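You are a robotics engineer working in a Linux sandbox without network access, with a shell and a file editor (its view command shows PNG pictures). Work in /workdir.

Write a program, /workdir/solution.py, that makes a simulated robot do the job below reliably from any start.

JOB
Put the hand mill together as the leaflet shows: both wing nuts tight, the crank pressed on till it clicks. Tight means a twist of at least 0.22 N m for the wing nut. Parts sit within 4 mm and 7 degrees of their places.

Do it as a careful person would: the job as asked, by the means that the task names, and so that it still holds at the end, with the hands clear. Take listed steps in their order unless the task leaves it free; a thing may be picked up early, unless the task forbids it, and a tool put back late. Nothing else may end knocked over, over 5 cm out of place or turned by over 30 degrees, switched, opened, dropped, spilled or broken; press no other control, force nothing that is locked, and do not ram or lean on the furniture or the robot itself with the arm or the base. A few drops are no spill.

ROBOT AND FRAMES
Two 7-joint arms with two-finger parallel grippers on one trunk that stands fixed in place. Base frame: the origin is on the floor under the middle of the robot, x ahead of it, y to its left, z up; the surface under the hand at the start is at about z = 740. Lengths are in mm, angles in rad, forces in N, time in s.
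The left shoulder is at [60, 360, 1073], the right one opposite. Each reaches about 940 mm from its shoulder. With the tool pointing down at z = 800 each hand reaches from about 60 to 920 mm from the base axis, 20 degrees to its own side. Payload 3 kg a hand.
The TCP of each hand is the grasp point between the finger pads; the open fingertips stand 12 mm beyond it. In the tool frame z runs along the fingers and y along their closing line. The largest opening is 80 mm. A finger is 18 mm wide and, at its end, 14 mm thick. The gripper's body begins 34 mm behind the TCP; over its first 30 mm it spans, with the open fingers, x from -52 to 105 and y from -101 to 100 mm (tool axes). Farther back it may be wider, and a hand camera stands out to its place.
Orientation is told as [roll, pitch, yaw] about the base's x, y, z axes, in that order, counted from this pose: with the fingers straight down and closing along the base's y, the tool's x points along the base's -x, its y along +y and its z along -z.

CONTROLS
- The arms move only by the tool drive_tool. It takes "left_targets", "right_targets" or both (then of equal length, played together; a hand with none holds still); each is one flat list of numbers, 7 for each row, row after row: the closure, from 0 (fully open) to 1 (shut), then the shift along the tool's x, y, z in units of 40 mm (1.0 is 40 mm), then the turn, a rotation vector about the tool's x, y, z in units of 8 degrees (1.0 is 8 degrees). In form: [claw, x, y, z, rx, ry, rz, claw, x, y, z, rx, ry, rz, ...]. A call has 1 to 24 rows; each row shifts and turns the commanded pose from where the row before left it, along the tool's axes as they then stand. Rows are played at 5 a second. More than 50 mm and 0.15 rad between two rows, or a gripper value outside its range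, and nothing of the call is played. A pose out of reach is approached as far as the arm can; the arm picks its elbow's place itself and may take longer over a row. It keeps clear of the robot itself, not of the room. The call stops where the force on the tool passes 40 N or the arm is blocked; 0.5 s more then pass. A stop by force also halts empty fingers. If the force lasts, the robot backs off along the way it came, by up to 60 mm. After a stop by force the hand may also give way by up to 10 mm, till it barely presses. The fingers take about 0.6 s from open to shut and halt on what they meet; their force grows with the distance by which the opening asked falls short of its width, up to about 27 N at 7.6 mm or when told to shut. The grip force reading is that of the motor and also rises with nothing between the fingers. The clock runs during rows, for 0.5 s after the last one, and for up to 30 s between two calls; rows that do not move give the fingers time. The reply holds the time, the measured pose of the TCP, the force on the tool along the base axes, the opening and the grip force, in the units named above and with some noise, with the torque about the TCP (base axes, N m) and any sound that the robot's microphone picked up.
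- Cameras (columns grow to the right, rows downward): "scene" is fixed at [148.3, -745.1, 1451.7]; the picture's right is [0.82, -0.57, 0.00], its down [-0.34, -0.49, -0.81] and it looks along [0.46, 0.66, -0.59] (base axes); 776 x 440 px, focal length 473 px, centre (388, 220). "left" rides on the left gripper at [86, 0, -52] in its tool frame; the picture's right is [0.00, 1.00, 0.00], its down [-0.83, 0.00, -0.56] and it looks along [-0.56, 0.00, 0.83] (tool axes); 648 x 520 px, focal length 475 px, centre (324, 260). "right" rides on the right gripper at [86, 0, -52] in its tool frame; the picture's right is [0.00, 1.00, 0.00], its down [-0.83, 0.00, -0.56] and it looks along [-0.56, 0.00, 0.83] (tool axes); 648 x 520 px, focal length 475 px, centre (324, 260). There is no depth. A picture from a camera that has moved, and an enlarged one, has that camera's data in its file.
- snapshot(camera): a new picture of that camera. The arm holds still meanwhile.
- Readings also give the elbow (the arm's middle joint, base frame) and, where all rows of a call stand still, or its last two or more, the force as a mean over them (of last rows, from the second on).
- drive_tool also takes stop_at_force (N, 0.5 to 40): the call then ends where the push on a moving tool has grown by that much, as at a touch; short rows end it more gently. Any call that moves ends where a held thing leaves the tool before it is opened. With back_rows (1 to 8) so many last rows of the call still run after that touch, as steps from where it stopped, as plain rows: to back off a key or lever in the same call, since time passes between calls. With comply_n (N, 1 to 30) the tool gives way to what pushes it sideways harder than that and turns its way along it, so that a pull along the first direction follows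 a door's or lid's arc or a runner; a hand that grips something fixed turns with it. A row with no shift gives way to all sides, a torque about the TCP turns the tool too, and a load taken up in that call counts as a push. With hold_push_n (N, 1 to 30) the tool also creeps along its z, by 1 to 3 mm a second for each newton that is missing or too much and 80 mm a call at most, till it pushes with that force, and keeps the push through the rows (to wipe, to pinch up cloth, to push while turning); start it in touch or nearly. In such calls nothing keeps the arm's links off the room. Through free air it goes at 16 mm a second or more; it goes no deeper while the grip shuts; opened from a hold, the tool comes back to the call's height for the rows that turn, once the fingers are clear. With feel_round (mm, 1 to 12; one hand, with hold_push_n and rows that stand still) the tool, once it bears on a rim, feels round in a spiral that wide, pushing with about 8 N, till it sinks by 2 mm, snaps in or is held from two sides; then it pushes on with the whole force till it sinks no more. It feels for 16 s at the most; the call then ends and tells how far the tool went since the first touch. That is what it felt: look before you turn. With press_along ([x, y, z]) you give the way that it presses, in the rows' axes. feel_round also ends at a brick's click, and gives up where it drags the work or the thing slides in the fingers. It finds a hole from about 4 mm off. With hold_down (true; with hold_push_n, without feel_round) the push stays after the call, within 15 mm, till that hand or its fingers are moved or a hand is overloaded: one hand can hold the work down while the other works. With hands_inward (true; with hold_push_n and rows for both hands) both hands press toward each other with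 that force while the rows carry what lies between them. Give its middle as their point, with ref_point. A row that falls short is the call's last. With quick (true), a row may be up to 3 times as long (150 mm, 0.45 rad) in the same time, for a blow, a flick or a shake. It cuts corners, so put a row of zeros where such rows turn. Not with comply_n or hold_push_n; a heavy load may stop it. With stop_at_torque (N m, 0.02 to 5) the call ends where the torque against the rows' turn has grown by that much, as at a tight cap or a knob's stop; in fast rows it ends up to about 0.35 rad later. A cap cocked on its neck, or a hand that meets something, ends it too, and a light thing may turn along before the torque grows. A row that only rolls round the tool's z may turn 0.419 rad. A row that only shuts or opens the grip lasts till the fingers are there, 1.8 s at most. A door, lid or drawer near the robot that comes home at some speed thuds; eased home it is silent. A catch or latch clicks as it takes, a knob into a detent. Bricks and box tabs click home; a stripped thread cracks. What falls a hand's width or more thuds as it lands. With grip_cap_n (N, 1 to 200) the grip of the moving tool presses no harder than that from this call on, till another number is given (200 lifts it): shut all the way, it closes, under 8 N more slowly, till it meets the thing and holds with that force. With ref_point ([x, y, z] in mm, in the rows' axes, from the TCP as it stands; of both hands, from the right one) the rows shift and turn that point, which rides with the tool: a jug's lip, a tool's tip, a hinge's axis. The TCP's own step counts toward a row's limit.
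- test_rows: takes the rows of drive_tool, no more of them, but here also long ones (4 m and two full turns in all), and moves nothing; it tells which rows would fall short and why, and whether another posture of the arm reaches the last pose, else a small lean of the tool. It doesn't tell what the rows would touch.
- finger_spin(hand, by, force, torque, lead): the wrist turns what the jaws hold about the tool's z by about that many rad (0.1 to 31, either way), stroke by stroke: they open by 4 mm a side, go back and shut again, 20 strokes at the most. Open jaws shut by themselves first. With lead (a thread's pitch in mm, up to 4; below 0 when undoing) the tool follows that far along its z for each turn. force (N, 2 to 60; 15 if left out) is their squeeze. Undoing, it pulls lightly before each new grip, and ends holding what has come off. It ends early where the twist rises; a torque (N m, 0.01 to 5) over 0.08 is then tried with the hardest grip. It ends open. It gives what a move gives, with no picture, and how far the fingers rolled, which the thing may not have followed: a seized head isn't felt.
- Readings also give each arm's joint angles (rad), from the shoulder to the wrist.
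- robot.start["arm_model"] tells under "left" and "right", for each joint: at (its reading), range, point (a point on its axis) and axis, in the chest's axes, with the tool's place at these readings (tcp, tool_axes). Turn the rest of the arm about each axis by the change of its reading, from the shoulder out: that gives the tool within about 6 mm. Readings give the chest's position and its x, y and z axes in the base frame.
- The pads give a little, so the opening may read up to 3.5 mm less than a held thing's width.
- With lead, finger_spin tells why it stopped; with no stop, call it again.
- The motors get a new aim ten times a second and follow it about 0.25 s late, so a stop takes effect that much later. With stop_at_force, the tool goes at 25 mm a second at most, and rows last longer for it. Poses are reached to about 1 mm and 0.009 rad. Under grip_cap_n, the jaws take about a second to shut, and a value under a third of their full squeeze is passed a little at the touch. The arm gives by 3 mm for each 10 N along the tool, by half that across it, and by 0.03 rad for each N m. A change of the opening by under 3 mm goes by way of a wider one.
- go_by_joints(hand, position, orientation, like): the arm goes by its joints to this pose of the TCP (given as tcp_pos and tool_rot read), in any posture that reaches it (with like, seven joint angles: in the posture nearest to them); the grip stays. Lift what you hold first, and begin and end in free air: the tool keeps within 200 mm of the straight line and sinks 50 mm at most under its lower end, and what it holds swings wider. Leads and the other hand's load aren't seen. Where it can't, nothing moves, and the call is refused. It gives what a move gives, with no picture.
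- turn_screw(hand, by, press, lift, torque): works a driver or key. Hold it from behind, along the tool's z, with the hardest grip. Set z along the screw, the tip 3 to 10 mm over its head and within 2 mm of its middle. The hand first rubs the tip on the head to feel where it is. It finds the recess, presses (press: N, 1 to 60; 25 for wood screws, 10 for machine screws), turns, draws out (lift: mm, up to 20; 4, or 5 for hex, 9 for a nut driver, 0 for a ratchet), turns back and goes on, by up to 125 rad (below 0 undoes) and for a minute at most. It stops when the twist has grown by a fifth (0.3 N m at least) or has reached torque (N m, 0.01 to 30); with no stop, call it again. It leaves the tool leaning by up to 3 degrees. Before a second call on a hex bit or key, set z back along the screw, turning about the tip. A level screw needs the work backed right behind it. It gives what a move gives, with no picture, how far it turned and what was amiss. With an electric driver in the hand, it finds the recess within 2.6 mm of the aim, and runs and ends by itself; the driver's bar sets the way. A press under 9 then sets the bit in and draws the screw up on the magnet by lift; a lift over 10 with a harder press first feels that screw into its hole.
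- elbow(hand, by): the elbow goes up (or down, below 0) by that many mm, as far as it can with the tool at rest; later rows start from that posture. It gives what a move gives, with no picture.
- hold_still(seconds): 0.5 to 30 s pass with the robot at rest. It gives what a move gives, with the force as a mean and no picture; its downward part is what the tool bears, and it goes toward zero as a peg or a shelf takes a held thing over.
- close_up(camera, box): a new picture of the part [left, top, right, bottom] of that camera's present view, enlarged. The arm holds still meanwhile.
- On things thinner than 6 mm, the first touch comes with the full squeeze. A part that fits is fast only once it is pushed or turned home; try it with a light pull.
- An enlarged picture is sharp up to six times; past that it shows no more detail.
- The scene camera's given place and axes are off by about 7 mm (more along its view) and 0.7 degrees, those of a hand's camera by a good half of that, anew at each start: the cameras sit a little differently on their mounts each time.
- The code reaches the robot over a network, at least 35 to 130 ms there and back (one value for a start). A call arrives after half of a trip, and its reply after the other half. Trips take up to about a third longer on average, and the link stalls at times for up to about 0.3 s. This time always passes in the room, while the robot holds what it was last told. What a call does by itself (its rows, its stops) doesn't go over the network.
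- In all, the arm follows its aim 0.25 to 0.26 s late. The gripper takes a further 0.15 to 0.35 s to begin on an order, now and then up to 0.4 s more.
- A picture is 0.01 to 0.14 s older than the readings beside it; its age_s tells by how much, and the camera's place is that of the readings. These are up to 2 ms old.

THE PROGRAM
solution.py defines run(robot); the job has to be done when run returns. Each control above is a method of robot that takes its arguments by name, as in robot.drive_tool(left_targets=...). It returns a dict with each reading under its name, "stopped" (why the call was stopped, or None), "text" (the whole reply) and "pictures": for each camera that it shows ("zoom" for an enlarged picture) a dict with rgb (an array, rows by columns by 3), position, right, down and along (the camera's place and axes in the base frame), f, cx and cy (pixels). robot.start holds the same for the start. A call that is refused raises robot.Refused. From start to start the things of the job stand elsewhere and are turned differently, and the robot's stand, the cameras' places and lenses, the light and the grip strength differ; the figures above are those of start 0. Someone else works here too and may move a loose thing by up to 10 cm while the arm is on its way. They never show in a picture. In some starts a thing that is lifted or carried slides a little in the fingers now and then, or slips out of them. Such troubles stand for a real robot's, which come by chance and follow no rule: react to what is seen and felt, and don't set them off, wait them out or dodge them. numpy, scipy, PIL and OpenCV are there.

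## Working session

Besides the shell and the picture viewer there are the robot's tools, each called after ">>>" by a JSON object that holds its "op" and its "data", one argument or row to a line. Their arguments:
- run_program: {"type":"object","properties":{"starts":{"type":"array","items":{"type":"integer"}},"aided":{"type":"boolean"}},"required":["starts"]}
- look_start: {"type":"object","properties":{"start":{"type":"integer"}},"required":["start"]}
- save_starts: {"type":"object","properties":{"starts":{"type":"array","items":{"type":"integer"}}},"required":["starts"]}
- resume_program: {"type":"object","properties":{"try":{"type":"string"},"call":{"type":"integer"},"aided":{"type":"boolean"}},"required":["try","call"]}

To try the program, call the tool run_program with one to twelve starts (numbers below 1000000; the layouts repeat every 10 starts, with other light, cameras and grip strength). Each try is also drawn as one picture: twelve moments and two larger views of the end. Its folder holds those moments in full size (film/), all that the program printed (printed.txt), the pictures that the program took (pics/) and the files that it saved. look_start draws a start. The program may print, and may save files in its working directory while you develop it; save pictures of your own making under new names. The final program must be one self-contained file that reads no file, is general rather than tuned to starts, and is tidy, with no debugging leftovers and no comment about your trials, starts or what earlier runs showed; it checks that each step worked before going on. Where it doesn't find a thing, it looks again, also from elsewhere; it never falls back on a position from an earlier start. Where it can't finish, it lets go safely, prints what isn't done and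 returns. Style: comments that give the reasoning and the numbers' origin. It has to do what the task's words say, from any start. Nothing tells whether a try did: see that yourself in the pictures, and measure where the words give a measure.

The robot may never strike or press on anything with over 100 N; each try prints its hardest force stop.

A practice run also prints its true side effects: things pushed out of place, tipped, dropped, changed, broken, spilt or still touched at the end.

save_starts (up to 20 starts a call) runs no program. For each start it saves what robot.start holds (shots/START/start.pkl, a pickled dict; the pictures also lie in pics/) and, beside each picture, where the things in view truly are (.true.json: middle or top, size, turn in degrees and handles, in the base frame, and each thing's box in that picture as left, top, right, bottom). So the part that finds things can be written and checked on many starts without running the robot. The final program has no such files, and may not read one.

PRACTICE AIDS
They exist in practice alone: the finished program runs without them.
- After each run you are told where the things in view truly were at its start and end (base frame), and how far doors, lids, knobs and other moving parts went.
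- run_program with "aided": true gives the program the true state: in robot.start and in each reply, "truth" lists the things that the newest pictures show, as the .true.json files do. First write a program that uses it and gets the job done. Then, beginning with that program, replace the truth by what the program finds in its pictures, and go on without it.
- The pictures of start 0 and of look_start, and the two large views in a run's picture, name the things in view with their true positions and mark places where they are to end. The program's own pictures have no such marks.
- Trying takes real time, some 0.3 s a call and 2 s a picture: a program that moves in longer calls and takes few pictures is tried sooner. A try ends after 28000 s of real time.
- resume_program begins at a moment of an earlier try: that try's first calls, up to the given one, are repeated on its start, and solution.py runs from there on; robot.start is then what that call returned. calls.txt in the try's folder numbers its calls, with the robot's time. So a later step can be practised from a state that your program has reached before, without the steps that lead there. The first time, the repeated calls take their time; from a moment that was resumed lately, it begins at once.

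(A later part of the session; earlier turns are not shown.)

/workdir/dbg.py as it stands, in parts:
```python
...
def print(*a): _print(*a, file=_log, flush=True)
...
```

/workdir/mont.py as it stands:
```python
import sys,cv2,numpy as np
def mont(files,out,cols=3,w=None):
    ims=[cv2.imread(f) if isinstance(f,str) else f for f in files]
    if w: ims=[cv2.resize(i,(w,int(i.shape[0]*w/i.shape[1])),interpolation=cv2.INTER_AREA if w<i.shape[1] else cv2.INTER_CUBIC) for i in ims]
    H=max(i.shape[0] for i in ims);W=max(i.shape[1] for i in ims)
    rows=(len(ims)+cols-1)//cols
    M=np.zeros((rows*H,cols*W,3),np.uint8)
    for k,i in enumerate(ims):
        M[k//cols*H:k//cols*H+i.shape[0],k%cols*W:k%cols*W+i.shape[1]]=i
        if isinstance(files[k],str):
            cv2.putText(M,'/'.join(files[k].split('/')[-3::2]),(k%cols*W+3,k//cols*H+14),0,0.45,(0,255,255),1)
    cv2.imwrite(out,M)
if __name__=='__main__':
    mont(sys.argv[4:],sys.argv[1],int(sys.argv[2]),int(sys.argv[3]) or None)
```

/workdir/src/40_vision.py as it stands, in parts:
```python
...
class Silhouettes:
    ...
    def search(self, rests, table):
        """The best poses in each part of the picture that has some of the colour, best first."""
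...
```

>>> {"op": "run_program", "data": {
  "starts": [100,101,102,103,104,105,106,107,108,109,110,111],
  "aided": false
}}

```text
start 100: the program ran to its end; ended at 1068 s after 771 calls; force stops 0; side effects: none; picture: runs/033_start100/film.png
truly, at the start (base frame, mm): mill auger middle [566.0, 243.0, 758.0], turned -13.0 degrees; eared grinding plate middle [910.0, 178.0, 787.0], turned 0.0 degrees; hubbed grinding plate middle [910.0, 253.0, 786.0], turned 121.0 degrees; mill bridge middle [684.0, 26.0, 750.0], turned 73.0 degrees; mill hopper middle [820.0, -364.0, 782.0], turned 80.0 degrees; wing nut middle [842.0, 361.0, 751.0], turned -107.0 degrees; wing nut middle [671.0, 304.0, 751.0], turned -131.0 degrees; mill crank middle [660.0, -440.0, 752.0], turned 153.0 degrees
truly, at the end (base frame, mm): mill auger middle [650.0, -177.0, 879.0], turned 0.0 degrees; eared grinding plate middle [650.0, -127.0, 879.0], turned -178.0 degrees; hubbed grinding plate middle [650.0, -108.0, 878.0], turned 0.0 degrees; mill bridge middle [650.0, -102.0, 879.0], turned 179.0 degrees; mill hopper middle [650.0, -178.0, 950.0], turned 78.0 degrees; wing nut middle [710.0, -74.0, 880.0], turned -180.0 degrees; wing nut middle [590.0, -74.0, 880.0], turned -180.0 degrees; mill crank middle [649.0, -285.0, 832.0], turned 6.0 degrees
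Done: the mill is put together.

start 101: the program ran to its end; ended at 112 s after 87 calls; force stops 0; side effects: mill nut2 is still touched; picture: runs/033_start101/film.png
truly, at the start (base frame, mm): mill auger middle [680.0, 192.0, 758.0], turned 24.0 degrees; eared grinding plate middle [910.0, 178.0, 787.0], turned 0.0 degrees; hubbed grinding plate middle [910.0, 253.0, 786.0], turned 121.0 degrees; mill bridge middle [648.0, -4.0, 750.0], turned 90.0 degrees; mill hopper middle [775.0, -390.0, 782.0], turned 115.0 degrees; wing nut middle [780.0, 205.0, 751.0], turned -25.0 degrees; wing nut middle [606.0, -60.0, 751.0], turned 26.0 degrees; mill crank middle [596.0, -394.0, 752.0], turned 179.0 degrees
truly, at the end (base frame, mm): mill auger middle [680.0, 192.0, 758.0], turned 24.0 degrees; eared grinding plate middle [910.0, 178.0, 787.0], turned 0.0 degrees; hubbed grinding plate middle [910.0, 253.0, 786.0], turned 121.0 degrees; mill bridge middle [648.0, -4.0, 750.0], turned 90.0 degrees; mill hopper middle [775.0, -390.0, 782.0], turned 115.0 degrees; wing nut middle [780.0, 205.0, 751.0], turned -25.0 degrees; wing nut middle [607.0, -60.0, 756.0], turned 26.0 degrees; mill crank middle [596.0, -394.0, 752.0], turned 179.0 degrees; leaflet middle [1052.0, -118.0, 873.0], turned -82.0 degrees
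Trying again: there is no place to put the wing nut down.
Trying again: there is no place to put the wing nut down.
Trying again: there is no place to put the wing nut down.
Trying again: there is no place to put the wing nut down.
Trying again: there is no place to put the wing nut down.
Trying again: there is no place to put the wing nut down.
Stopped: there is no place to put the wing nut down.
Not done: auger, eared plate, hubbed plate, bridge, wing nut, wing nut, crank, hopper

start 102: the program ran to its end; ended at 1155 s after 842 calls; force stops 0; side effects: none; picture: runs/033_start102/film.png
truly, at the start (base frame, mm): mill auger middle [611.0, 302.0, 758.0], turned -32.0 degrees; eared grinding plate middle [910.0, 278.0, 787.0], turned 0.0 degrees; hubbed grinding plate middle [910.0, 353.0, 786.0], turned 121.0 degrees; mill bridge middle [746.0, 64.0, 750.0], turned 96.0 degrees; mill hopper middle [809.0, -251.0, 782.0], turned 15.0 degrees; wing nut middle [717.0, 133.0, 751.0], turned 10.0 degrees; wing nut middle [593.0, 109.0, 751.0], turned -99.0 degrees; mill crank middle [589.0, -306.0, 752.0], turned 177.0 degrees
truly, at the end (base frame, mm): mill auger middle [650.0, -78.0, 879.0], turned 0.0 degrees; eared grinding plate middle [650.0, -27.0, 879.0], turned -178.0 degrees; hubbed grinding plate middle [650.0, -9.0, 878.0], turned 0.0 degrees; mill bridge middle [650.0, -2.0, 879.0], turned 179.0 degrees; mill hopper middle [650.0, -78.0, 950.0], turned 15.0 degrees; wing nut middle [710.0, 26.0, 880.0], turned 0.0 degrees; wing nut middle [590.0, 26.0, 880.0], turned 0.0 degrees; mill crank middle [650.0, -186.0, 832.0], turned 173.0 degrees
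Trying again: the crank did not click.
Done: the mill is put together.

start 103: the program ran to its end; ended at 1213 s after 930 calls; force stops 0; side effects: none; picture: runs/033_start103/film.png
truly, at the start (base frame, mm): mill auger middle [570.0, 293.0, 758.0], turned -6.0 degrees; eared grinding plate middle [910.0, 278.0, 787.0], turned 0.0 degrees; hubbed grinding plate middle [910.0, 353.0, 786.0], turned 121.0 degrees; mill bridge middle [745.0, 165.0, 750.0], turned 80.0 degrees; mill hopper middle [735.0, -197.0, 782.0], turned 38.0 degrees; wing nut middle [680.0, 86.0, 751.0], turned 167.0 degrees; wing nut middle [794.0, 376.0, 751.0], turned 69.0 degrees; mill crank middle [694.0, -396.0, 752.0], turned 162.0 degrees
truly, at the end (base frame, mm): mill auger middle [650.0, -78.0, 879.0], turned 0.0 degrees; eared grinding plate middle [650.0, -27.0, 879.0], turned -178.0 degrees; hubbed grinding plate middle [650.0, -8.0, 878.0], turned 0.0 degrees; mill bridge middle [650.0, -2.0, 879.0], turned 179.0 degrees; mill hopper middle [650.0, -78.0, 949.0], turned 34.0 degrees; wing nut middle [590.0, 26.0, 880.0], turned 0.0 degrees; wing nut middle [710.0, 26.0, 880.0], turned 0.0 degrees; mill crank middle [638.0, -186.0, 834.0], turned 1.0 degrees
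Trying again: the fingers did not get hold of the wing nut.
Trying again: the wing nut keeps being elsewhere.
Trying again: the wing nut keeps being elsewhere.
Done: the mill is put together.

start 104: the program ran to its end; ended at 926 s after 977 calls; force stops 0; side effects: none; picture: runs/033_start104/film.png
truly, at the start (base frame, mm): mill auger middle [609.0, 233.0, 758.0], turned 0.0 degrees; eared grinding plate middle [910.0, 178.0, 787.0], turned 0.0 degrees; hubbed grinding plate middle [910.0, 253.0, 786.0], turned 121.0 degrees; mill bridge middle [629.0, -1.0, 750.0], turned 81.0 degrees; mill hopper middle [653.0, -335.0, 782.0], turned 161.0 degrees; wing nut middle [658.0, 82.0, 751.0], turned -88.0 degrees; wing nut middle [739.0, 298.0, 751.0], turned 163.0 degrees; mill crank middle [668.0, -486.0, 752.0], turned -177.0 degrees
truly, at the end (base frame, mm): mill auger middle [650.0, -179.0, 879.0], turned 178.0 degrees; eared grinding plate middle [650.0, -126.0, 879.0], turned 81.0 degrees; hubbed grinding plate middle [650.0, -109.0, 878.0], turned 177.0 degrees; mill bridge middle [650.0, -101.0, 879.0], turned 82.0 degrees; mill hopper middle [610.0, -619.0, 782.0], turned 161.0 degrees; wing nut middle [590.0, -74.0, 880.0], turned -180.0 degrees; wing nut middle [730.0, -132.0, 747.0], turned 45.0 degrees; mill crank middle [668.0, -486.0, 752.0], turned -177.0 degrees
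Trying again: the wing nut slipped out of the fingers.
Trying again: the wing nut lies where it cannot be gripped.
Trying again: the wing nut lies where it cannot be gripped.
Trying again: the wing nut lies where it cannot be gripped.
Trying again: the wing nut lies where it cannot be gripped.
Trying again: the wing nut lies where it cannot be gripped.
Stopped: the wing nut lies where it cannot be gripped.
Not done: wing nut, crank, hopper

start 105: the program ran to its end; ended at 1045 s after 788 calls; force stops 0; side effects: none; picture: runs/033_start105/film.png
truly, at the start (base frame, mm): mill auger middle [583.0, 255.0, 758.0], turned 20.0 degrees; eared grinding plate middle [910.0, 228.0, 787.0], turned 0.0 degrees; hubbed grinding plate middle [910.0, 303.0, 786.0], turned 121.0 degrees; mill bridge middle [708.0, 74.0, 750.0], turned 113.0 degrees; mill hopper middle [786.0, -242.0, 782.0], turned -42.0 degrees; wing nut middle [814.0, 347.0, 751.0], turned 79.0 degrees; wing nut middle [685.0, 336.0, 751.0], turned 153.0 degrees; mill crank middle [606.0, -380.0, 752.0], turned -153.0 degrees
truly, at the end (base frame, mm): mill auger middle [650.0, -127.0, 879.0], turned 0.0 degrees; eared grinding plate middle [650.0, -77.0, 879.0], turned -178.0 degrees; hubbed grinding plate middle [650.0, -58.0, 878.0], turned 0.0 degrees; mill bridge middle [650.0, -52.0, 879.0], turned 178.0 degrees; mill hopper middle [650.0, -128.0, 950.0], turned -46.0 degrees; wing nut middle [590.0, -24.0, 880.0], turned 0.0 degrees; wing nut middle [710.0, -24.0, 880.0], turned -180.0 degrees; mill crank middle [650.0, -235.0, 833.0], turned 157.0 degrees
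Trying again: the crank did not click.
Done: the mill is put together.

start 106: the program ran to its end; ended at 1296 s after 931 calls; force stops 0; side effects: none; picture: runs/033_start106/film.png
truly, at the start (base frame, mm): mill auger middle [610.0, 287.0, 758.0], turned 3.0 degrees; eared grinding plate middle [960.0, 228.0, 787.0], turned 0.0 degrees; hubbed grinding plate middle [960.0, 303.0, 786.0], turned 121.0 degrees; mill bridge middle [740.0, 26.0, 750.0], turned 90.0 degrees; mill hopper middle [796.0, -176.0, 782.0], turned 39.0 degrees; wing nut middle [814.0, 117.0, 751.0], turned 159.0 degrees; wing nut middle [715.0, 265.0, 751.0], turned -33.0 degrees; mill crank middle [740.0, -338.0, 752.0], turned 166.0 degrees
truly, at the end (base frame, mm): mill auger middle [700.0, -128.0, 879.0], turned 0.0 degrees; eared grinding plate middle [700.0, -77.0, 879.0], turned -179.0 degrees; hubbed grinding plate middle [700.0, -59.0, 878.0], turned 0.0 degrees; mill bridge middle [700.0, -52.0, 879.0], turned 179.0 degrees; mill hopper middle [700.0, -128.0, 950.0], turned 18.0 degrees; wing nut middle [760.0, -24.0, 880.0], turned 0.0 degrees; wing nut middle [640.0, -24.0, 880.0], turned 0.0 degrees; mill crank middle [701.0, -236.0, 832.0], turned 177.0 degrees
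Trying again: the fingers did not get hold of the bridge.
Trying again: the wing nut slipped out of the fingers.
Trying again: the wing nut had to be moved first.
Done: the mill is put together.

start 107: the program ran to its end; ended at 1180 s after 882 calls; force stops 0; side effects: none; picture: runs/033_start107/film.png
truly, at the start (base frame, mm): mill auger middle [596.0, 328.0, 758.0], turned 2.0 degrees; eared grinding plate middle [910.0, 278.0, 787.0], turned 0.0 degrees; hubbed grinding plate middle [910.0, 353.0, 786.0], turned 121.0 degrees; mill bridge middle [731.0, 166.0, 750.0], turned 80.0 degrees; mill hopper middle [745.0, -209.0, 782.0], turned -20.0 degrees; wing nut middle [767.0, 403.0, 751.0], turned -113.0 degrees; wing nut middle [586.0, 60.0, 751.0], turned -116.0 degrees; mill crank middle [693.0, -398.0, 752.0], turned 148.0 degrees
truly, at the end (base frame, mm): mill auger middle [650.0, -78.0, 879.0], turned 0.0 degrees; eared grinding plate middle [650.0, -27.0, 879.0], turned -179.0 degrees; hubbed grinding plate middle [650.0, -8.0, 878.0], turned 0.0 degrees; mill bridge middle [650.0, -2.0, 879.0], turned 179.0 degrees; mill hopper middle [650.0, -78.0, 949.0], turned -23.0 degrees; wing nut middle [710.0, 26.0, 880.0], turned -180.0 degrees; wing nut middle [590.0, 26.0, 880.0], turned -180.0 degrees; mill crank middle [637.0, -186.0, 834.0], turned 0.0 degrees
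Trying again: the fingers did not get hold of the wing nut.
Done: the mill is put together.

start 108: the program ran to its end; ended at 1155 s after 824 calls; force stops 0; side effects: none; picture: runs/033_start108/film.png
truly, at the start (base frame, mm): mill auger middle [678.0, 280.0, 758.0], turned -6.0 degrees; eared grinding plate middle [910.0, 228.0, 787.0], turned 0.0 degrees; hubbed grinding plate middle [910.0, 303.0, 786.0], turned 121.0 degrees; mill bridge middle [622.0, 72.0, 750.0], turned 84.0 degrees; mill hopper middle [813.0, -296.0, 782.0], turned 100.0 degrees; wing nut middle [794.0, 122.0, 751.0], turned 151.0 degrees; wing nut middle [782.0, 301.0, 751.0], turned 12.0 degrees; mill crank middle [631.0, -345.0, 752.0], turned 173.0 degrees
truly, at the end (base frame, mm): eared grinding plate middle [650.0, -77.0, 879.0], turned -176.0 degrees; hubbed grinding plate middle [650.0, -57.0, 878.0], turned 0.0 degrees; mill bridge middle [650.0, -52.0, 879.0], turned 178.0 degrees; mill hopper middle [650.0, -128.0, 949.0], turned 97.0 degrees; wing nut middle [710.0, -24.0, 880.0], turned -180.0 degrees; wing nut middle [590.0, -24.0, 880.0], turned 0.0 degrees; mill crank middle [650.0, -234.0, 832.0], turned 23.0 degrees
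Trying again: the fingers did not get hold of the wing nut.
Trying again: the wing nut had to be moved first.
Done: the mill is put together.

start 109: the program ran to its end; ended at 163 s after 129 calls; force stops 0; side effects: none; picture: runs/033_start109/film.png
truly, at the start (base frame, mm): mill auger middle [591.0, 399.0, 758.0], turned 4.0 degrees; eared grinding plate middle [910.0, 378.0, 787.0], turned 0.0 degrees; hubbed grinding plate middle [910.0, 453.0, 786.0], turned 121.0 degrees; mill bridge middle [633.0, 252.0, 750.0], turned 104.0 degrees; mill hopper middle [722.0, -117.0, 782.0], turned -27.0 degrees; wing nut middle [646.0, 119.0, 751.0], turned 12.0 degrees; wing nut middle [820.0, 315.0, 751.0], turned -98.0 degrees; mill crank middle [609.0, -293.0, 752.0], turned 160.0 degrees
truly, at the end (base frame, mm): eared grinding plate middle [910.0, 378.0, 787.0], turned 0.0 degrees; hubbed grinding plate middle [910.0, 453.0, 786.0], turned 121.0 degrees; mill bridge middle [633.0, 252.0, 750.0], turned 104.0 degrees; mill hopper middle [722.0, -117.0, 782.0], turned -27.0 degrees; wing nut middle [638.0, 100.0, 751.0], turned 124.0 degrees; wing nut middle [820.0, 315.0, 751.0], turned -98.0 degrees; mill crank middle [609.0, -293.0, 752.0], turned 160.0 degrees
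Trying again: the fingers did not get hold of the wing nut.
Trying again: the wing nut lies where it cannot be gripped.
Trying again: the wing nut lies where it cannot be gripped.
Trying again: the wing nut lies where it cannot be gripped.
Trying again: the wing nut lies where it cannot be gripped.
Trying again: the wing nut lies where it cannot be gripped.
Stopped: the wing nut lies where it cannot be gripped.
Not done: auger, eared plate, hubbed plate, bridge, wing nut, wing nut, crank, hopper

start 110: the program ran to its end; ended at 798 s after 746 calls; force stops 0; side effects: none; picture: runs/033_start110/film.png
truly, at the start (base frame, mm): mill auger middle [566.0, 243.0, 758.0], turned -13.0 degrees; eared grinding plate middle [910.0, 178.0, 787.0], turned 0.0 degrees; hubbed grinding plate middle [910.0, 253.0, 786.0], turned 121.0 degrees; mill bridge middle [684.0, 26.0, 750.0], turned 73.0 degrees; mill hopper middle [820.0, -364.0, 782.0], turned 80.0 degrees; wing nut middle [842.0, 361.0, 751.0], turned -107.0 degrees; wing nut middle [671.0, 304.0, 751.0], turned -131.0 degrees; mill crank middle [660.0, -440.0, 752.0], turned 153.0 degrees
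truly, at the end (base frame, mm): eared grinding plate middle [650.0, -126.0, 879.0], turned 179.0 degrees; hubbed grinding plate middle [650.0, -109.0, 878.0], turned 177.0 degrees; mill bridge middle [650.0, -102.0, 879.0], turned 90.0 degrees; mill hopper middle [820.0, -364.0, 782.0], turned 80.0 degrees; wing nut middle [842.0, 361.0, 751.0], turned -107.0 degrees; wing nut middle [629.0, -37.0, 751.0], turned 40.0 degrees; mill crank middle [660.0, -440.0, 752.0], turned 153.0 degrees
Trying again: the wing nut slipped out of the fingers.
Trying again: the fingers did not get hold of the wing nut.
Trying again: the wing nut does not go on.
Trying again: the wing nut slipped out of the fingers.
Trying again: the wing nut is not between the fingers.
Trying again: the wing nut is not between the fingers.
Stopped: the wing nut is not between the fingers.
Not done: wing nut, wing nut, crank, hopper

start 111: the program ran to its end; ended at 117 s after 86 calls; force stops 0; side effects: mill nut2 is still touched; picture: runs/033_start111/film.png
truly, at the start (base frame, mm): mill auger middle [680.0, 192.0, 758.0], turned 24.0 degrees; eared grinding plate middle [910.0, 178.0, 787.0], turned 0.0 degrees; hubbed grinding plate middle [910.0, 253.0, 786.0], turned 121.0 degrees; mill bridge middle [648.0, -4.0, 750.0], turned 90.0 degrees; mill hopper middle [775.0, -390.0, 782.0], turned 115.0 degrees; wing nut middle [780.0, 205.0, 751.0], turned -25.0 degrees; wing nut middle [606.0, -60.0, 751.0], turned 26.0 degrees; mill crank middle [596.0, -394.0, 752.0], turned 179.0 degrees
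truly, at the end (base frame, mm): mill auger middle [680.0, 192.0, 758.0], turned 24.0 degrees; eared grinding plate middle [910.0, 178.0, 787.0], turned 0.0 degrees; hubbed grinding plate middle [910.0, 253.0, 786.0], turned 121.0 degrees; mill bridge middle [648.0, -4.0, 750.0], turned 90.0 degrees; mill hopper middle [775.0, -390.0, 782.0], turned 115.0 degrees; wing nut middle [780.0, 205.0, 751.0], turned -25.0 degrees; wing nut middle [606.0, -61.0, 757.0], turned 26.0 degrees; mill crank middle [596.0, -394.0, 752.0], turned 179.0 degrees; leaflet middle [1052.0, -118.0, 873.0], turned -82.0 degrees
Trying again: there is no place to put the wing nut down.
Trying again: there is no place to put the wing nut down.
Trying again: there is no place to put the wing nut down.
Trying again: there is no place to put the wing nut down.
Trying again: there is no place to put the wing nut down.
Trying again: there is no place to put the wing nut down.
Stopped: there is no place to put the wing nut down.
Not done: auger, eared plate, hubbed plate, bridge, wing nut, wing nut, crank, hopper
```

```bash
cd /workdir; for s in 101 109; do echo "=== $s"; sed -n '4,24p' runs/033_start$s/log.txt | cut -c1-250; done
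```

```text
=== 101
[  50 #43] felt -1.0 -> 880.2
[  50 #43] mill [ 649.2 -130.4  880.2] [2.7 2.1 1.1] e0.82 [array([ 0.1,  1.3, -2.2, -3. , -1.1,  1.7]), array([ 0.7, -0.4,  1.5, -1.8,  1.1, -2.8])]
[  72 #62] survey leaflet [1041 -120  873]; block [ 840 -510  751]; rack [911 212 752]; auger [679 192 758]; eared plate [910 178 787]; hubbed plate [910 252 787]; bridge [648  -4 750]; wing nut [606 -60 751]; wing nut [780 206 751]; crank [ 595 -395
[  78 #68] saw wing nut [605.9 -60.  750.4] s1.73  2
[  90 #79] pick wing nut True 35.4 12
Trying again: there is no place to put the wing nut down.
Trying again: there is no place to put the wing nut down.
Trying again: there is no place to put the wing nut down.
Trying again: there is no place to put the wing nut down.
Trying again: there is no place to put the wing nut down.
Trying again: there is no place to put the wing nut down.
Stopped: there is no place to put the wing nut down.
Not done: auger, eared plate, hubbed plate, bridge, wing nut, wing nut, crank, hopper
=== 109
[  53 #43] mill [649.4  69.8 880.1] [ 0.9  1.6 -1.9] e0.82 [array([1. , 3. , 2.7, 1.7, 4.8, 2.4]), array([-1.2, -0.4,  4.6,  4.5, -6.3,  5.6])]
[  71 #56] survey leaflet [1066   99  874]; block [ 839 -312  751]; rack [912 411 752]; auger [591 398 758]; eared plate [911 377 787]; hubbed plate [910 452 786]; bridge [633 250 750]; wing nut [646 118 751]; wing nut [821 314 750]; crank [ 608 -294
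[  81 #62] saw wing nut [646.4 119.3 750.3] s1.70  2
Trying again: the fingers did not get hold of the wing nut.
[ 107 #81] no wing nut s0.88 3
[ 107 #81] LOST wing nut [646.4 119.5 750.2] []
[ 123 #91] examine wing nut True s1.71 e0.72  [637.3  99.4 751. ] tilt 1  [4, 5, 6]
[ 123 #91] pick wing nut False 79.7 
[ 131 #93] pick wing nut False 80.1 
Trying again: the wing nut lies where it cannot be gripped.
[ 136 #99] pick wing nut False 79.7 
[ 138 #101] pick wing nut False 80.1 
Trying again: the wing nut lies where it cannot be gripped.
[ 140 #103] pick wing nut False 79.7 
[ 142 #105] pick wing nut False 80.1 
Trying again: the wing nut lies where it cannot be gripped.
[ 147 #111] pick wing nut False 79.7 
[ 149 #113] pick wing nut False 80.1 
Trying again: the wing nut lies where it cannot be gripped.
[ 151 #115] pick wing nut False 79.7 
[ 153 #117] pick wing nut False 80.1 
```

```bash
cd /workdir && for s in 104 106 110; do echo "=== $s"; grep -n -B6 -A8 "LOST wing" runs/033_start$s/log.txt | cut -c1-230 | head -70; done
```

```text
=== 104
65-[ 649 #484] == DONE wing nut real 741
66-[ 659 #489] saw wing nut [738.3 299.9 750.4] s1.69  42
67-[ 668 #497] pick wing nut True 14.1 0
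68-[ 684 #506]  held wing nut e0.87  slide [-0.4  0.9  0.9] [12.9  5.7 -6.3] rel [ 1.2 32.   1.8] [ 7.5 -5.3 -0.9]  [43, 44]
69-     [ 684 #507] STOP None ['heard: thud'] [ 0.8 -0.6  0. ] [709.9 -47.9 879.4] 14.3
70-     [ 686 #508] STOP stopped in row 1 (left hand): the held thing left the tool; the commanded pose is now the measured one [] [-0.2 -1.   0.7] [708.9 -47.4 878.4] 0.0
71:[ 687 #508] LOST wing nut [708.7 -50.  879.5] []
72-Trying again: the wing nut slipped out of the fingers.
73-[ 694 #512] examine wing nut False s0.89  [45]
74-      reach: left hand would fall short: (row 6: the arm is stretched; short by 11.0 mm and 0.105 rad; no clear posture rea
75-[ 706 #524] examine wing nut True s1.67 e0.66  [ 729.  -132.   746.3] tilt 89  [46, 47, 48]
76-[ 706 #524] pick wing nut False 79.9 
77-      reach: left hand would fall short: (row 7: the arm is stretched; short by 13.0 mm and 0.209 rad; no clear posture rea
78-      reach: left hand would fall short: (row 7: the arm is stretched; short by 14.0 mm and 0.192 rad; no clear posture rea
79-      reach: left hand would fall short: (row 7: the arm is stretched; short by 8.0 mm and 0.122 rad; no clear posture reac
=== 106
67-[ 674 #499]    twist 0.35 13.9
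68-[ 678 #503]  inspect wing nut e0.86  [-0.3  0.7  6. ]  [50, 51]
69-[ 678 #503] == DONE wing nut real 817
70-[ 688 #508] saw wing nut [814.  118.  750.8] s1.57  52
71-[ 696 #514] pick wing nut True 14.5 0
72-     [ 696 #516] STOP stopped in row 14 (left hand): the held thing left the tool; the commanded pose is now the measured one ['heard: thud'] [ 0.5  0.  -0.5] [805.5 100.2 880.5] 0.0
73:[ 700 #516] LOST wing nut [805.  100.5 877.2] []
74-Trying again: the wing nut slipped out of the fingers.
75-[ 718 #527] examine wing nut True s1.73 e0.76  [837.9  36.3 752. ] tilt 1  [53, 54, 55]
76-      reach: left hand would fall short: (row 7: the arm is stretched; short by 9.0 mm and 0.087 rad; no clear posture reac
77-[ 722 #534] pick wing nut False 30.1 
78-[ 733 #540] saw wing nut [837.8  36.3 751.2] s1.75  56
79-[ 742 #547] pick wing nut True 3.3 12
80-[ 745 #550]  held wing nut e0.76 e0.76  slide [ 5.7 -7.9  6.8] [ -4.5  -5.9 -88.7] rel [  19.5  116.  -111.4] [1553.3 -277.6 -389.4]  [57]
81-[ 757 #559] put down
82-Trying again: the wing nut had to be moved first.
83-[ 767 #567] no wing nut s0.87 58
84:[ 767 #567] LOST wing nut [779.3  90.  751.1] []
85-[ 782 #577] examine wing nut True s1.71 e0.77  [770.5 110.1 751.5] tilt 1  [59, 60, 61]
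86-[ 789 #581] saw wing nut [769.  110.2 751. ] s1.71  62
87-[ 803 #594] pick wing nut True 14.1 0
88-[ 816 #602]  held wing nut e0.87  slide [ 1.   0.5 -1. ] [27.3 -6.7 10.1] rel [-1.  31.7 -0.4] [ 23.7 -13.4  -1.1]  [63, 64]
89-[ 822 #610]  held wing nut e0.87  slide [ 0.4  0.4 -0.8] [ 8.6 -3.5  7.7] rel [-1.1 23.9  0.1] [-23.8   4.7  -3.4]  [65, 66]
90-[ 827 #618]  held wing nut e0.87  slide [ 0.3  0.3 -0.9] [11.5 -2.9  8.5] rel [-0.4 18.7  0.1] [-3.2  2.1  5.4]  [67, 68]
91-[ 833 #624]    touch left left [  0.6 -12.1  -0.5] F [-0.1  1.2 -0.1] w 14.1
92-[ 834 #627]  held wing nut e0.87  slide [ 0.4  0.1 -1.1] [12.6 -1.8  8.7] rel [ 0.5 20.7  0.1] [2.6 1.5 0.6]  [69, 70]
=== 110
40-[ 286 #246] pushed bridge [0.9 0.  0. ]
41-[ 286 #248]  inspect bridge e0.74  [-0.   0.4 36.5]  [28, 29]
42-[ 286 #248] == DONE bridge real 348
43-[ 296 #253] saw wing nut [672.8 304.6 750.3] s1.66  30
44-[ 304 #260] pick wing nut True 14.2 0
45-     [ 304 #262] STOP stopped in row 15 (left hand): the held thing left the tool; the commanded pose is now the measured one [] [-0.6 -0.4 -0.4] [628.6 112.  826.5] 0.0
46:[ 307 #262] LOST wing nut [628.6 109.2 824.1] []
47-Trying again: the wing nut slipped out of the fingers.
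48-[ 324 #272] examine wing nut True s1.64 e0.68  [666.9 180.2 747.1] tilt 85  [31, 32, 33]
49-[ 333 #276] saw wing nut [667.2 180.9 747.5] s1.70  34
50-Trying again: the fingers did not get hold of the wing nut.
51-[ 364 #297] saw wing nut [670.9 175.3 748.2] s1.35  35
52-[ 376 #308] pick wing nut True 34.9 2
53-[ 389 #316]  held wing nut e0.84 e0.84  slide [ 0.1 -1.   0.3] [ -70.7 -248.3  489.7] rel [ 5.  31.2  0.5] [ -69.1 -246.3  493.8]  [36, 37]
54-[ 396 #324]  held wing nut e0.81 e0.84  slide [-0.8 -2.6 -0.1] [ -92.2 -237.   499. ] rel [ 0.2 25.1  0.4] [-36.9 -72.7 177.3]  [38, 39]
--
79-[ 596 #580]  held wing nut e0.79 e0.84  slide [-0.9 -2.6 -0. ] [-106.8 -235.5  489.6] rel [ 0.  25.1  0.5] [-51.7 -68.6 169.2]  [88, 89]
80-[ 608 #595]  held wing nut e0.78 e0.85  slide [-0.9 -2.7 -0. ] [-107.6 -234.9  488. ] rel [ 0.  25.   0.6] [-52.4 -67.9 167.6]  [90, 91]
81-[ 614 #603]  held wing nut e0.78 e0.85  slide [-1.  -2.8 -0.1] [-103.5 -239.7  488.5] rel [-0.1 25.   0.5] [-49.2 -73.2 167.7]  [92, 93]
82-[ 621 #611]  held wing nut e0.79 e0.84  slide [-0.9 -2.6  0. ] [-107.3 -238.6  488.2] rel [ 0.1 25.1  0.6] [-52.7 -71.5 167.7]  [94, 95]
83-Trying again: the wing nut does not go on.
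84-     [ 647 #633] STOP stopped in row 19 (left hand): the held thing left the tool; the commanded pose is now the measured one ['heard: thud'] [-1.   1.6 -1. ] [ 560.5  476.1 1061.6] 0.0
85:[ 651 #633] LOST wing nut [ 568.5  475.1 1050. ] []
86-Trying again: the wing nut slipped out of the fingers.
87-[ 665 #647] examine wing nut True s1.61 e0.66  [554.6 410.1 746.6] tilt 89  [96, 97, 98]
88-[ 672 #651] saw wing nut [555.4 410.4 746.5] s1.31  99
89-[ 684 #661] pick wing nut True 34.2 6
90-[ 694 #669]  held wing nut e0.86  slide [0.9 0.4 0.2] [-0.8 43.5  3.2] rel [ 1.1 31.1 -0.5] [-1.  52.9  2.9]  [100, 101]
91-[ 699 #676]  held wing nut e0.86  slide [0.8 0.  0.7] [-2.9 42.  -0.5] rel [ 0.2 23.9  0.3] [-1.2 -4.6 -1.6]  [102, 103]
92-     [ 704 #682] STOP stopped in row 4 (left hand): the held thing left the tool; the commanded pose is now the measured one ['heard: thud'] [ 1.8 -6.4 -0.8] [589.6 -65.7 885.8] 5.1
93-[ 705 #682]    touch left left [ 0.1 -1.  -0.3] F [ 1.8 -6.4 -0.8] w 5.1
```

```bash
cd /workdir && cat > sl.py <<'E'
import re,sys,glob,numpy as np
for f in sorted(sum((glob.glob(f'runs/{r}_*/log.txt') for r in sys.argv[1:]),[])):
    prev=None; out=[]
    for l in open(f):
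        if '] pick ' in l: prev=np.zeros(6); first=True
        m=re.search(r'\[ *(\d+) #\d+\]  held (\w+).*slide \[(.*?)\] \[(.*?)\]',l)
        if m:
            v=np.array((m[3]+' '+m[4]).split(),float); d=v-prev
            if np.abs(d[:3]).max()>2.8 or np.abs(d[3:]).max()>60: out.append(f"{m[1]}s {m[2]}{'*' if first else ''} {d[:3].round().astype(int).tolist()}{d[3:].round(-1).astype(int).tolist()}")
            prev=v; first=False
        if 'left the tool' in l: out.append('OUT@'+re.search(r'\[ *(\d+)',l)[1])
    print(f[5:17],'; '.join(out[:7]))
E
python3 sl.py 027 033
```

```text
027_start30/ 1018s hopper* [-3, -1, 4][-10, 30, 0]
027_start31/ 94s wing* [-1, -3, 0][10, 10, -80]; 954s crank* [0, 0, 0][-30, -120, 0]; 1011s crank* [0, 1, -3][-10, -80, 0]; 1041s crank* [1, 0, -4][30, -70, 0]; 1183s hopper* [0, 0, 3][0, -10, -10]
027_start32/ 1068s hopper* [-2, 0, 3][-10, 30, 0]
027_start33/ 661s wing* [0, 1, 1][40, -210, 30]; 667s wing [0, 0, 0][-30, -210, -20]; 1068s hopper* [-1, -1, 4][-20, 10, 0]
027_start34/ 92s hopper* [-1, -4, 4][-10, 20, 0]; 950s crank* [-1, 0, 4][-20, 20, 0]; 1031s crank* [0, 0, 3][-20, 30, 0]; 1060s crank* [0, 0, 4][-20, 20, 0]; 1084s crank* [0, 0, 4][-20, 30, 0]; 1112s crank* [1, 0, 3][-10, 30, 0]
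027_start35/ OUT@937; 1052s hopper* [1, -4, 5][-20, -20, -10]
027_start36/ 1023s hopper* [0, -1, 3][-10, 30, 20]
027_start37/ 1063s hopper* [-2, 0, 4][-10, 20, -10]
027_start38/ 994s hopper* [-3, -2, 4][-20, 50, 10]
027_start39/ OUT@341
033_start100 100s auger* [0, 0, -3][30, 0, 0]; 1038s hopper* [2, 0, 5][-10, -50, -20]
033_start101 
033_start102 1125s hopper* [-1, 0, 4][-10, 10, 0]
033_start103 1186s hopper* [-1, 1, 3][-10, 10, 0]
033_start104 100s hopper* [-2, 1, 5][-10, 30, 10]; OUT@686
033_start105 1018s hopper* [-1, 0, 5][-20, 20, 0]
033_start106 153s eared* [-5, 0, 0][0, -20, 0]; 213s hubbed* [-5, -1, 1][0, 70, 0]; OUT@696; 745s wing* [6, -8, 7][0, -10, -90]; 1266s hopper* [3, 0, 4][-20, -40, -10]
033_start107 1152s hopper* [-3, 0, 4][-20, 40, -10]
033_start108 1128s hopper* [-3, 0, 3][-10, 30, 0]
033_start109 
033_start110 OUT@304; 389s wing* [0, -1, 0][-70, -250, 490]; OUT@647; OUT@704
033_start111 
```

```bash
cd /workdir && grep -c "did not get hold" runs/02[789]*/log.txt | grep -v ":0" | tr '\n' ' '; for s in 103 106 107 108; do echo "=== $s"; grep -B3 -A7 "did not get hold" runs/033_start$s/log.txt | cut -c1-200; done; sed -n 60,82p runs/033_start109/calls.txt | tr '\n' ';'
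```

```text
runs/027_start30/log.txt:1 runs/027_start31/log.txt:1 runs/028_start46/log.txt:1 runs/028_start49/log.txt:1 runs/029_start52/log.txt:6 runs/029_start54/log.txt:1 runs/029_start61/log.txt:6 === 103
[ 330 #300]  inspect bridge e0.76  [-0.2  0.3 32.6]  [36, 37]
[ 330 #300] == DONE bridge real 361
[ 337 #304] saw wing nut [686.7 300.4 750.5] s1.65  38
Trying again: the fingers did not get hold of the wing nut.
[ 354 #321] no wing nut s0.36 39
[ 354 #321] LOST wing nut [686.7 300.4 750.5] []
[ 372 #332] examine wing nut True s1.71 e0.76  [593.1 307.9 749.5] tilt 1  [40, 41, 42]
[ 384 #337] saw wing nut [591.9 308.4 749.5] s1.65  43
[ 398 #351] pick wing nut True 14.1 0
[ 413 #360]  held wing nut e0.87  slide [0.7 2.1 0.4] [4.9 4.1 6.4] rel [ 0.1 33.4  1.6] [ 8.7 -3.2  4.4]  [44, 45]
[ 418 #368]  held wing nut e0.87  slide [ 0.7  2.1 -0. ] [0.7 4.4 8.3] rel [-0.2 24.4 -0.2] [-3.   0.7  6.3]  [46, 47]
=== 106
[ 268 #228]  inspect hubbed plate e0.86  [0.3 1.8 1.8]  [29, 30]
[ 268 #228] == DONE hubbed plate real 339
[ 272 #232] saw bridge [739.5  25.3 749.9] s1.47  31
Trying again: the fingers did not get hold of the bridge.
[ 290 #249] no bridge s0.54 32
[ 290 #249] LOST bridge [739.5  25.3 749.9] []
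[ 307 #259] examine bridge True s1.70 e0.73  [680.8  61.9 750.5] tilt 89  [33, 34, 35]
[ 316 #263] saw bridge [680.3  62.7 750.1] s1.43  36
[ 325 #269] pick bridge True 19.6 0
[ 328 #273]  held bridge e0.82  slide [-0.3 -0.4 -0.4] [-7.9  4.1  2.9] rel [-0.4 67.6 -0.8] [-8.2  1.2 -4. ]  [37, 38]
[ 334 #281]  held bridge e0.82  slide [-0.7 -0.7 -0.3] [-8.4  3.1 -0.9] rel [ 0.4 62.3  0.3] [ 1.4 -3.8  1.8]  [39, 40]
=== 107
[ 654 #511]  inspect wing nut e0.85  [0.  0.3 8.7]  [44, 45]
[ 654 #511] == DONE wing nut real 742
[ 664 #516] saw wing nut [767.4 402.6 750.6] s1.67  46
Trying again: the fingers did not get hold of the wing nut.
[ 682 #534] no wing nut s0.31 47
[ 682 #534] LOST wing nut [767.4 402.6 750.6] []
[ 697 #544] examine wing nut True s1.76 e0.76  [734.3 444.7 750.8] tilt 1  [48, 49, 50]
[ 705 #548] saw wing nut [734.2 445.3 750.7] s1.71  51
[ 712 #554] pick wing nut True 14.1 0
[ 720 #561]  held wing nut e0.87  slide [ 0.5  0.4 -0.9] [ 9.4 10.7  3.3] rel [ 0.3 30.4 -1.4] [19.5  5.9 -1.8]  [52, 53]
[ 726 #569]  held wing nut e0.87  slide [ 0.3  0.3 -0.6] [-1.7 15.3 10. ] rel [-0.4 23.7  0.6] [-10.6   7.5   2.7]  [54, 55]
=== 108
[ 594 #439]  inspect wing nut e0.85  [-0.3  0.4 14.6]  [35, 36]
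[ 594 #439] == DONE wing nut real 650
[ 601 #443] saw wing nut [794.5 121.6 750.2] s1.72  37
Trying again: the fingers did not get hold of the wing nut.
[ 616 #457] no wing nut s0.43 38
[ 616 #457] LOST wing nut [794.5 121.6 750.2] []
[ 629 #467] examine wing nut True s1.67 e0.73  [744.1  82.  750.6] tilt 0  [39, 40, 41]
[ 629 #467] pick wing nut False 80.0 
[ 642 #473] saw wing nut [743.2  82.3 750.3] s1.73  42
[ 652 #482] pick wing nut True 35.9 12
[ 656 #485]  held wing nut e0.86  slide [-0.6  0.1 -0.5] [  7.7  -9.5 -10.8] rel [  19.9  124.8 -106. ] [1094.9 1368.  1324.5]  [43]
60 76.8 s test_rows;61 81.2 s drive_tool;62 81.4 s snapshot;63 82.9 s drive_tool;64 83.8 s drive_tool;65 84.6 s drive_tool;66 86.9 s drive_tool;67 87.7 s drive_tool;68 88.7 s drive_tool;69 89.5 s drive_tool;70 90.4 s drive_tool;71 91.2 s drive_tool;72 92.5 s drive_tool;73 93.9 s drive_tool;74 96.0 s drive_tool;75 96.2 s test_rows;76 97.0 s drive_tool;77 98.5 s drive_tool;78 98.8 s test_rows;79 104.2 s drive_tool;80 106.8 s drive_tool;81 107.0 s snapshot;82 108.3 s drive_tool;
```

```bash
cd /workdir && for s in 102 105; do echo "=== $s"; grep -B12 -A12 "did not click" runs/033_start$s/log.txt | cut -c1-200; done
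```

```text
=== 102
[ 977 #699]  inspect wing nut e0.85  [ 0.3  0.2 12. ]  [46, 47]
[ 990 #706]    stroke False roll 1.98 [ 1.4 16.5  0.5] [1.  0.2 0.4] T0.03 12.8
[ 993 #710]    twist 0.29 13.0
[ 997 #714]    twist 0.56 13.9
[1001 #718]  inspect wing nut e0.85  [0.3 0.4 7.7]  [48, 49]
[1001 #718] == DONE wing nut real 1051
[1007 #722] saw crank [ 590.1 -306.6  752.7] s1.52  50
[1015 #727] pick crank True 23.6 1
[1024 #734]  held crank e0.81  slide [-0.2 -0.5 -0.3] [-5.2 -7.  -9.2] rel [-0.7 32.8  1. ] [-8.9  2.7 -3.5]  [51, 52]
[1030 #742]  held crank e0.80  slide [ 0.1 -0.6 -0.3] [-5.3 -5.1 -7.5] rel [-0.9 27.5 -1. ] [ 1.  -5.3 -2.3]  [53, 54]
[1033 #747]  held crank e0.81  slide [ 0.  -0.7 -0.2] [-5.2 -6.1 -6.8] rel [-0.1 22.9  0.6] [-1.9  0.   1.3]  [55, 56]
[1040 #753] on crank [-1.7  0.6  8.2]
Trying again: the crank did not click.
[1043 #758]  held crank e0.81  slide [ 0.1 -0.1  0.1] [-7.2 -6.4 -8. ] rel [-0.6 33.6  1.1] [ 5.1 -0.2 -0. ]  [57, 58]
[1048 #766]  held crank e0.81  slide [-0.  -0.8 -0.1] [-4.7 -5.4 -6.6] rel [ 0.  27.  -0.1] [1.6 2.6 0.3]  [59, 60]
     [1051 #769] STOP None ['heard: snap'] [-0.9 -4.8  0.2] [ 745.8 -199.7  883.1] 23.5
[1053 #769] on crank [-3.1  0.5  6.8]
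[1055 #771]    force [-0.2 -2.3 -0.5] [ 745.6 -199.9  883.2] 23.7
[1057 #773]    force [-1.5  2.2  2.5] [ 745.3 -200.4  882.7] 23.7
[1059 #775]    force [-2.3  2.   1.1] [ 744.8 -201.2  882.6] 23.7
[1061 #777]    force [-2.5  2.5  1.2] [ 745.2 -202.5  882.8] 23.6
[1063 #779]    force [-1.7  2.9  1.1] [ 744.9 -202.9  882.7] 23.6
[1065 #781]    force [-1.2  6.2 -0.4] [ 744.5 -203.7  882.7] 23.6
[1085 #792]  inspect crank e0.72  [-0.3  0.6  4.6]  [61, 62]
[1085 #792] == DONE crank real 1149
=== 105
[ 866 #631] == DONE wing nut real 940
[ 876 #640]  inspect wing nut e0.85  [0.2 0.3 8.8]  [44, 45]
[ 890 #650]    stroke False roll 1.90 [ 0.7 15.7  0.2] [ 0.3 -1.   0.2] T0.07 13.1
[ 893 #654]    twist 0.25 13.2
[ 896 #658]    twist 0.64 13.9
[ 899 #662]  inspect wing nut e0.87  [-0.3  0.3  1.8]  [46, 47]
[ 899 #662] == DONE wing nut real 975
[ 905 #666] saw crank [ 605.6 -381.   752.5] s1.42  48
[ 920 #680] pick crank True 23.4 1
[ 928 #687]  held crank e0.80  slide [0.4 1.4 0.4] [-13.6  -7.1   5.7] rel [-0.8 36.7 -2.5] [-8.1 -6.   2.7]  [49, 50]
[ 933 #695]  held crank e0.80  slide [0.4 1.3 0.5] [-15.5  -5.4   4.1] rel [ 0.4 27.6 -0.3] [-2.9  0.2  1.2]  [51, 52]
[ 940 #701] on crank [-2.2  0.7  9.8]
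Trying again: the crank did not click.
[ 942 #706]  held crank e0.80  slide [0.  1.9 0.5] [-14.4  -5.7   1.3] rel [-0.9 35.6 -0.4] [ 3.2  1.6 -5.7]  [53, 54]
[ 948 #714]  held crank e0.81  slide [-0.2  1.3  0. ] [-12.6  -6.5  -0.3] rel [ 0.9 27.   0. ] [-7.1  0.9  3.7]  [55, 56]
     [ 952 #720] STOP None ['heard: snap'] [-0.8 -6.4 -1. ] [ 745.5 -248.   884. ] 23.4
[ 954 #720] on crank [-3.1  0.4  4.7]
[ 956 #722]    force [ 1.  -5.4  0. ] [ 745.5 -248.1  883.9] 23.4
[ 958 #724]    force [ 1.9 -1.9 -0.1] [ 745.  -248.4  884.1] 23.4
[ 960 #726]    force [2.4 0.8 1.7] [ 744.5 -248.9  883.2] 23.4
[ 962 #728]    force [1.5 3.7 1.5] [ 744.  -250.   883.1] 23.4
[ 981 #739]  inspect crank e0.74  [-1.4  0.5  5.7]  [57, 58]
[ 981 #739] == DONE crank real 1071
[ 990 #743] saw hopper [ 786.7 -242.9  783. ] s1.54  59
[1003 #755] pick hopper True 2.2 0
```

```bash
cd /workdir && sed -n '7,22p' runs/033_start103/log.txt | cut -c1-200; grep -B14 -A6 "keeps being" runs/033_start103/log.txt | cut -c1-170 | head -60; sed -n '93,110p' runs/033_start110/log.txt | cut -c1-200
```

```text
[  82 #69] saw wing nut [680.3  85.2 750. ] s1.77  2
[  94 #81] pick wing nut True 34.7 12
[ 100 #84]  held wing nut e0.87  slide [ 0.6  1.3 -0.2] [-0.5  3.2 -3.3] rel [ 101.3  286.1 -104.3] [1285.  1049.7 1012.1]  [3]
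[ 108 #91]    touch left left [ 0.1  0.8 -4.7] F [-0.2  0.  -0.5] w 34.7
[ 111 #93] put down
[ 115 #97] saw auger [570.4 293.3 758.1] s1.68  4
[ 129 #110] pick auger True 36.0 1
[ 137 #117]  held auger e0.79  slide [ 0.8 -0.7 -0.7] [-0.6 -0.5  1.5] rel [  1.1 146.2  -0.9] [-3.5  0.6  5.1]  [5, 6]
[ 142 #125]  held auger e0.80  slide [ 0.8 -0.7 -0.8] [ 0.6 -0.4  2.7] rel [  0.4 142.   -0.2] [ 2.7  2.6 -1.4]  [7, 8]
[ 153 #132] on auger [29.3  1.1  1.5]
[ 165 #140]    touch left left [ 0.5 -4.9  0.4] F [ 0.6  2.  -0.1] w 0.1
[ 167 #142] pushed auger [0. 0. 0.]
[ 167 #144]  inspect auger e0.77  [1.3 0.4 1. ]  [9, 10]
[ 167 #144] == DONE auger real 171
[ 172 #148] saw eared plate [908.9 278.6 787.2] s1.71  11
[ 184 #158] pick eared plate True 6.8 0
[ 418 #368]  held wing nut e0.87  slide [ 0.7  2.1 -0. ] [0.7 4.4 8.3] rel [-0.2 24.4 -0.2] [-3.   0.7  6.3]  [46, 47]
[ 424 #374]    touch left left [-0.3 -2.6  0.2] F [-1.  -0.1 -0.2] w 14.1
[ 424 #374] on wing nut [6.1 0.3 5.2]
[ 670 #508]    stroke False roll 1.20 [-0.6 15.4  0.1] [-0.6  0.7  0.9] T-0.04 13.3
[ 677 #517]    twist 0.17 13.4
[ 681 #523]    twist 0.30 13.0
[ 684 #527]    twist 0.32 13.0
[ 688 #531]    twist 0.33 13.0
[ 691 #535]  inspect wing nut e0.86  [-0.5  0.2  4. ]  [48, 49]
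[ 691 #535] == DONE wing nut real 767
[ 701 #540] saw wing nut [793.9 374.8 750.3] s1.28  50
[ 702 #543] saw wing nut [794.  375.3 750.1] s1.69  51
[ 704 #546] saw wing nut [793.5 375.5 749.7] s1.30  52
[ 705 #549] saw wing nut [794.2 375.2 749.3] s1.69  53
Trying again: the wing nut keeps being elsewhere.
[ 706 #552] saw wing nut [794.7 376.3 749.3] s1.31  54
[ 708 #555] saw wing nut [793.9 376.2 749.2] s1.70  55
[ 709 #558] saw wing nut [794.6 375.4 748.8] s1.32  56
[ 711 #561] saw wing nut [794.1 376.1 748.8] s1.68  57
Trying again: the wing nut keeps being elsewhere.
[ 722 #568] saw wing nut [794.5 376.1 748.6] s1.29  58
[ 724 #571] saw wing nut [794.3 376.  748.5] s1.69  59
[ 726 #574] saw wing nut [794.6 376.3 748.4] s1.69  60
[ 739 #586] pick wing nut True 14.1 0
[ 748 #593]  held wing nut e0.87 e0.87  slide [0.7 1.4 0.6] [-1.1  6.8  6.1] rel [-1.4 34.1  2.2] [-5.7  1.2  3.1]  [61, 62]
[ 754 #601]  held wing nut e0.87  slide [0.5 1.1 0.7] [-5.1 12.9  8.7] rel [-0.6 23.4  0.5] [-1.   3.7  6.7]  [63, 64]
[ 705 #682]    touch left left [ 0.1 -1.  -0.3] F [ 1.8 -6.4 -0.8] w 5.1
[ 705 #682] on wing nut [4.5 0.3 5. ]
[ 717 #689]  inspect wing nut e0.59  [-5.1  2.3 45.8]  [104, 105]
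Trying again: the wing nut is not between the fingers.
[ 737 #706]  inspect wing nut e0.56  [-5.5  2.1 44.7]  [106, 107]
Trying again: the wing nut is not between the fingers.
[ 774 #731]  inspect wing nut e0.58  [-11.1   3.3  22.2]  [108, 109]
Stopped: the wing nut is not between the fingers.
Not done: wing nut, wing nut, crank, hopper
```

```bash
cd /workdir && cat > solution.py <<'E'
import numpy as np
def run(robot):
    s=robot.start
    print({k:s[k] for k in s if k in ('left_tcp_pos','left_tool_rot','left_opening','time_s')})
    r=robot.close_up(camera='left',box=[162,200,486,460])
    print([(t['name'],t['centre'],t['tilt'],t['yaw']) for t in r.get('truth',[]) if 'nut' in t['name']])
E
```

```text
(no output)
```

>>> {"op": "resume_program", "data": {
  "try": "033_start109",
  "call": 65,
  "aided": true
}}

```text
start 109: the program ran to its end; ended at 85 s after 1 calls; force stops 0; side effects: none; picture: runs/034_start109/film.png
truly, at the start (base frame, mm): mill auger middle [591.0, 399.0, 758.0], turned 4.0 degrees; eared grinding plate middle [910.0, 378.0, 787.0], turned 0.0 degrees; hubbed grinding plate middle [910.0, 453.0, 786.0], turned 121.0 degrees; mill bridge middle [633.0, 252.0, 750.0], turned 104.0 degrees; mill hopper middle [722.0, -117.0, 782.0], turned -27.0 degrees; wing nut middle [646.0, 119.0, 751.0], turned 12.0 degrees; wing nut middle [820.0, 315.0, 751.0], turned -98.0 degrees; mill crank middle [609.0, -293.0, 752.0], turned 160.0 degrees
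truly, at the end (base frame, mm): mill auger middle [591.0, 399.0, 758.0], turned 4.0 degrees; eared grinding plate middle [910.0, 378.0, 787.0], turned 0.0 degrees; hubbed grinding plate middle [910.0, 453.0, 786.0], turned 121.0 degrees; mill bridge middle [633.0, 252.0, 750.0], turned 104.0 degrees; mill hopper middle [722.0, -117.0, 782.0], turned -27.0 degrees; wing nut middle [646.0, 119.0, 751.0], turned 12.0 degrees; wing nut middle [820.0, 315.0, 751.0], turned -98.0 degrees; mill crank middle [609.0, -293.0, 752.0], turned 160.0 degrees; leaflet middle [1077.0, 102.0, 873.0], turned -83.0 degrees
{'time_s': 84.6, 'left_tcp_pos': [653.0, 144.2, 780.3], 'left_tool_rot': [-0.012, 0.82, 1.302], 'left_opening': 43.2}
[('wing nut', [646.0, 119.0, 751.0], 0, 12.0), ('wing nut', [820.0, 315.0, 751.0], 0, -98.0)]
```

```bash
cd /workdir && python3 mont.py v/m.png 3 520 runs/033_start103/d05[0-2]_*.jpg runs/033_start110/d034_*.jpg runs/033_start110/d035_*.jpg runs/033_start110/d036_*.jpg
```

```text
(no output)
```

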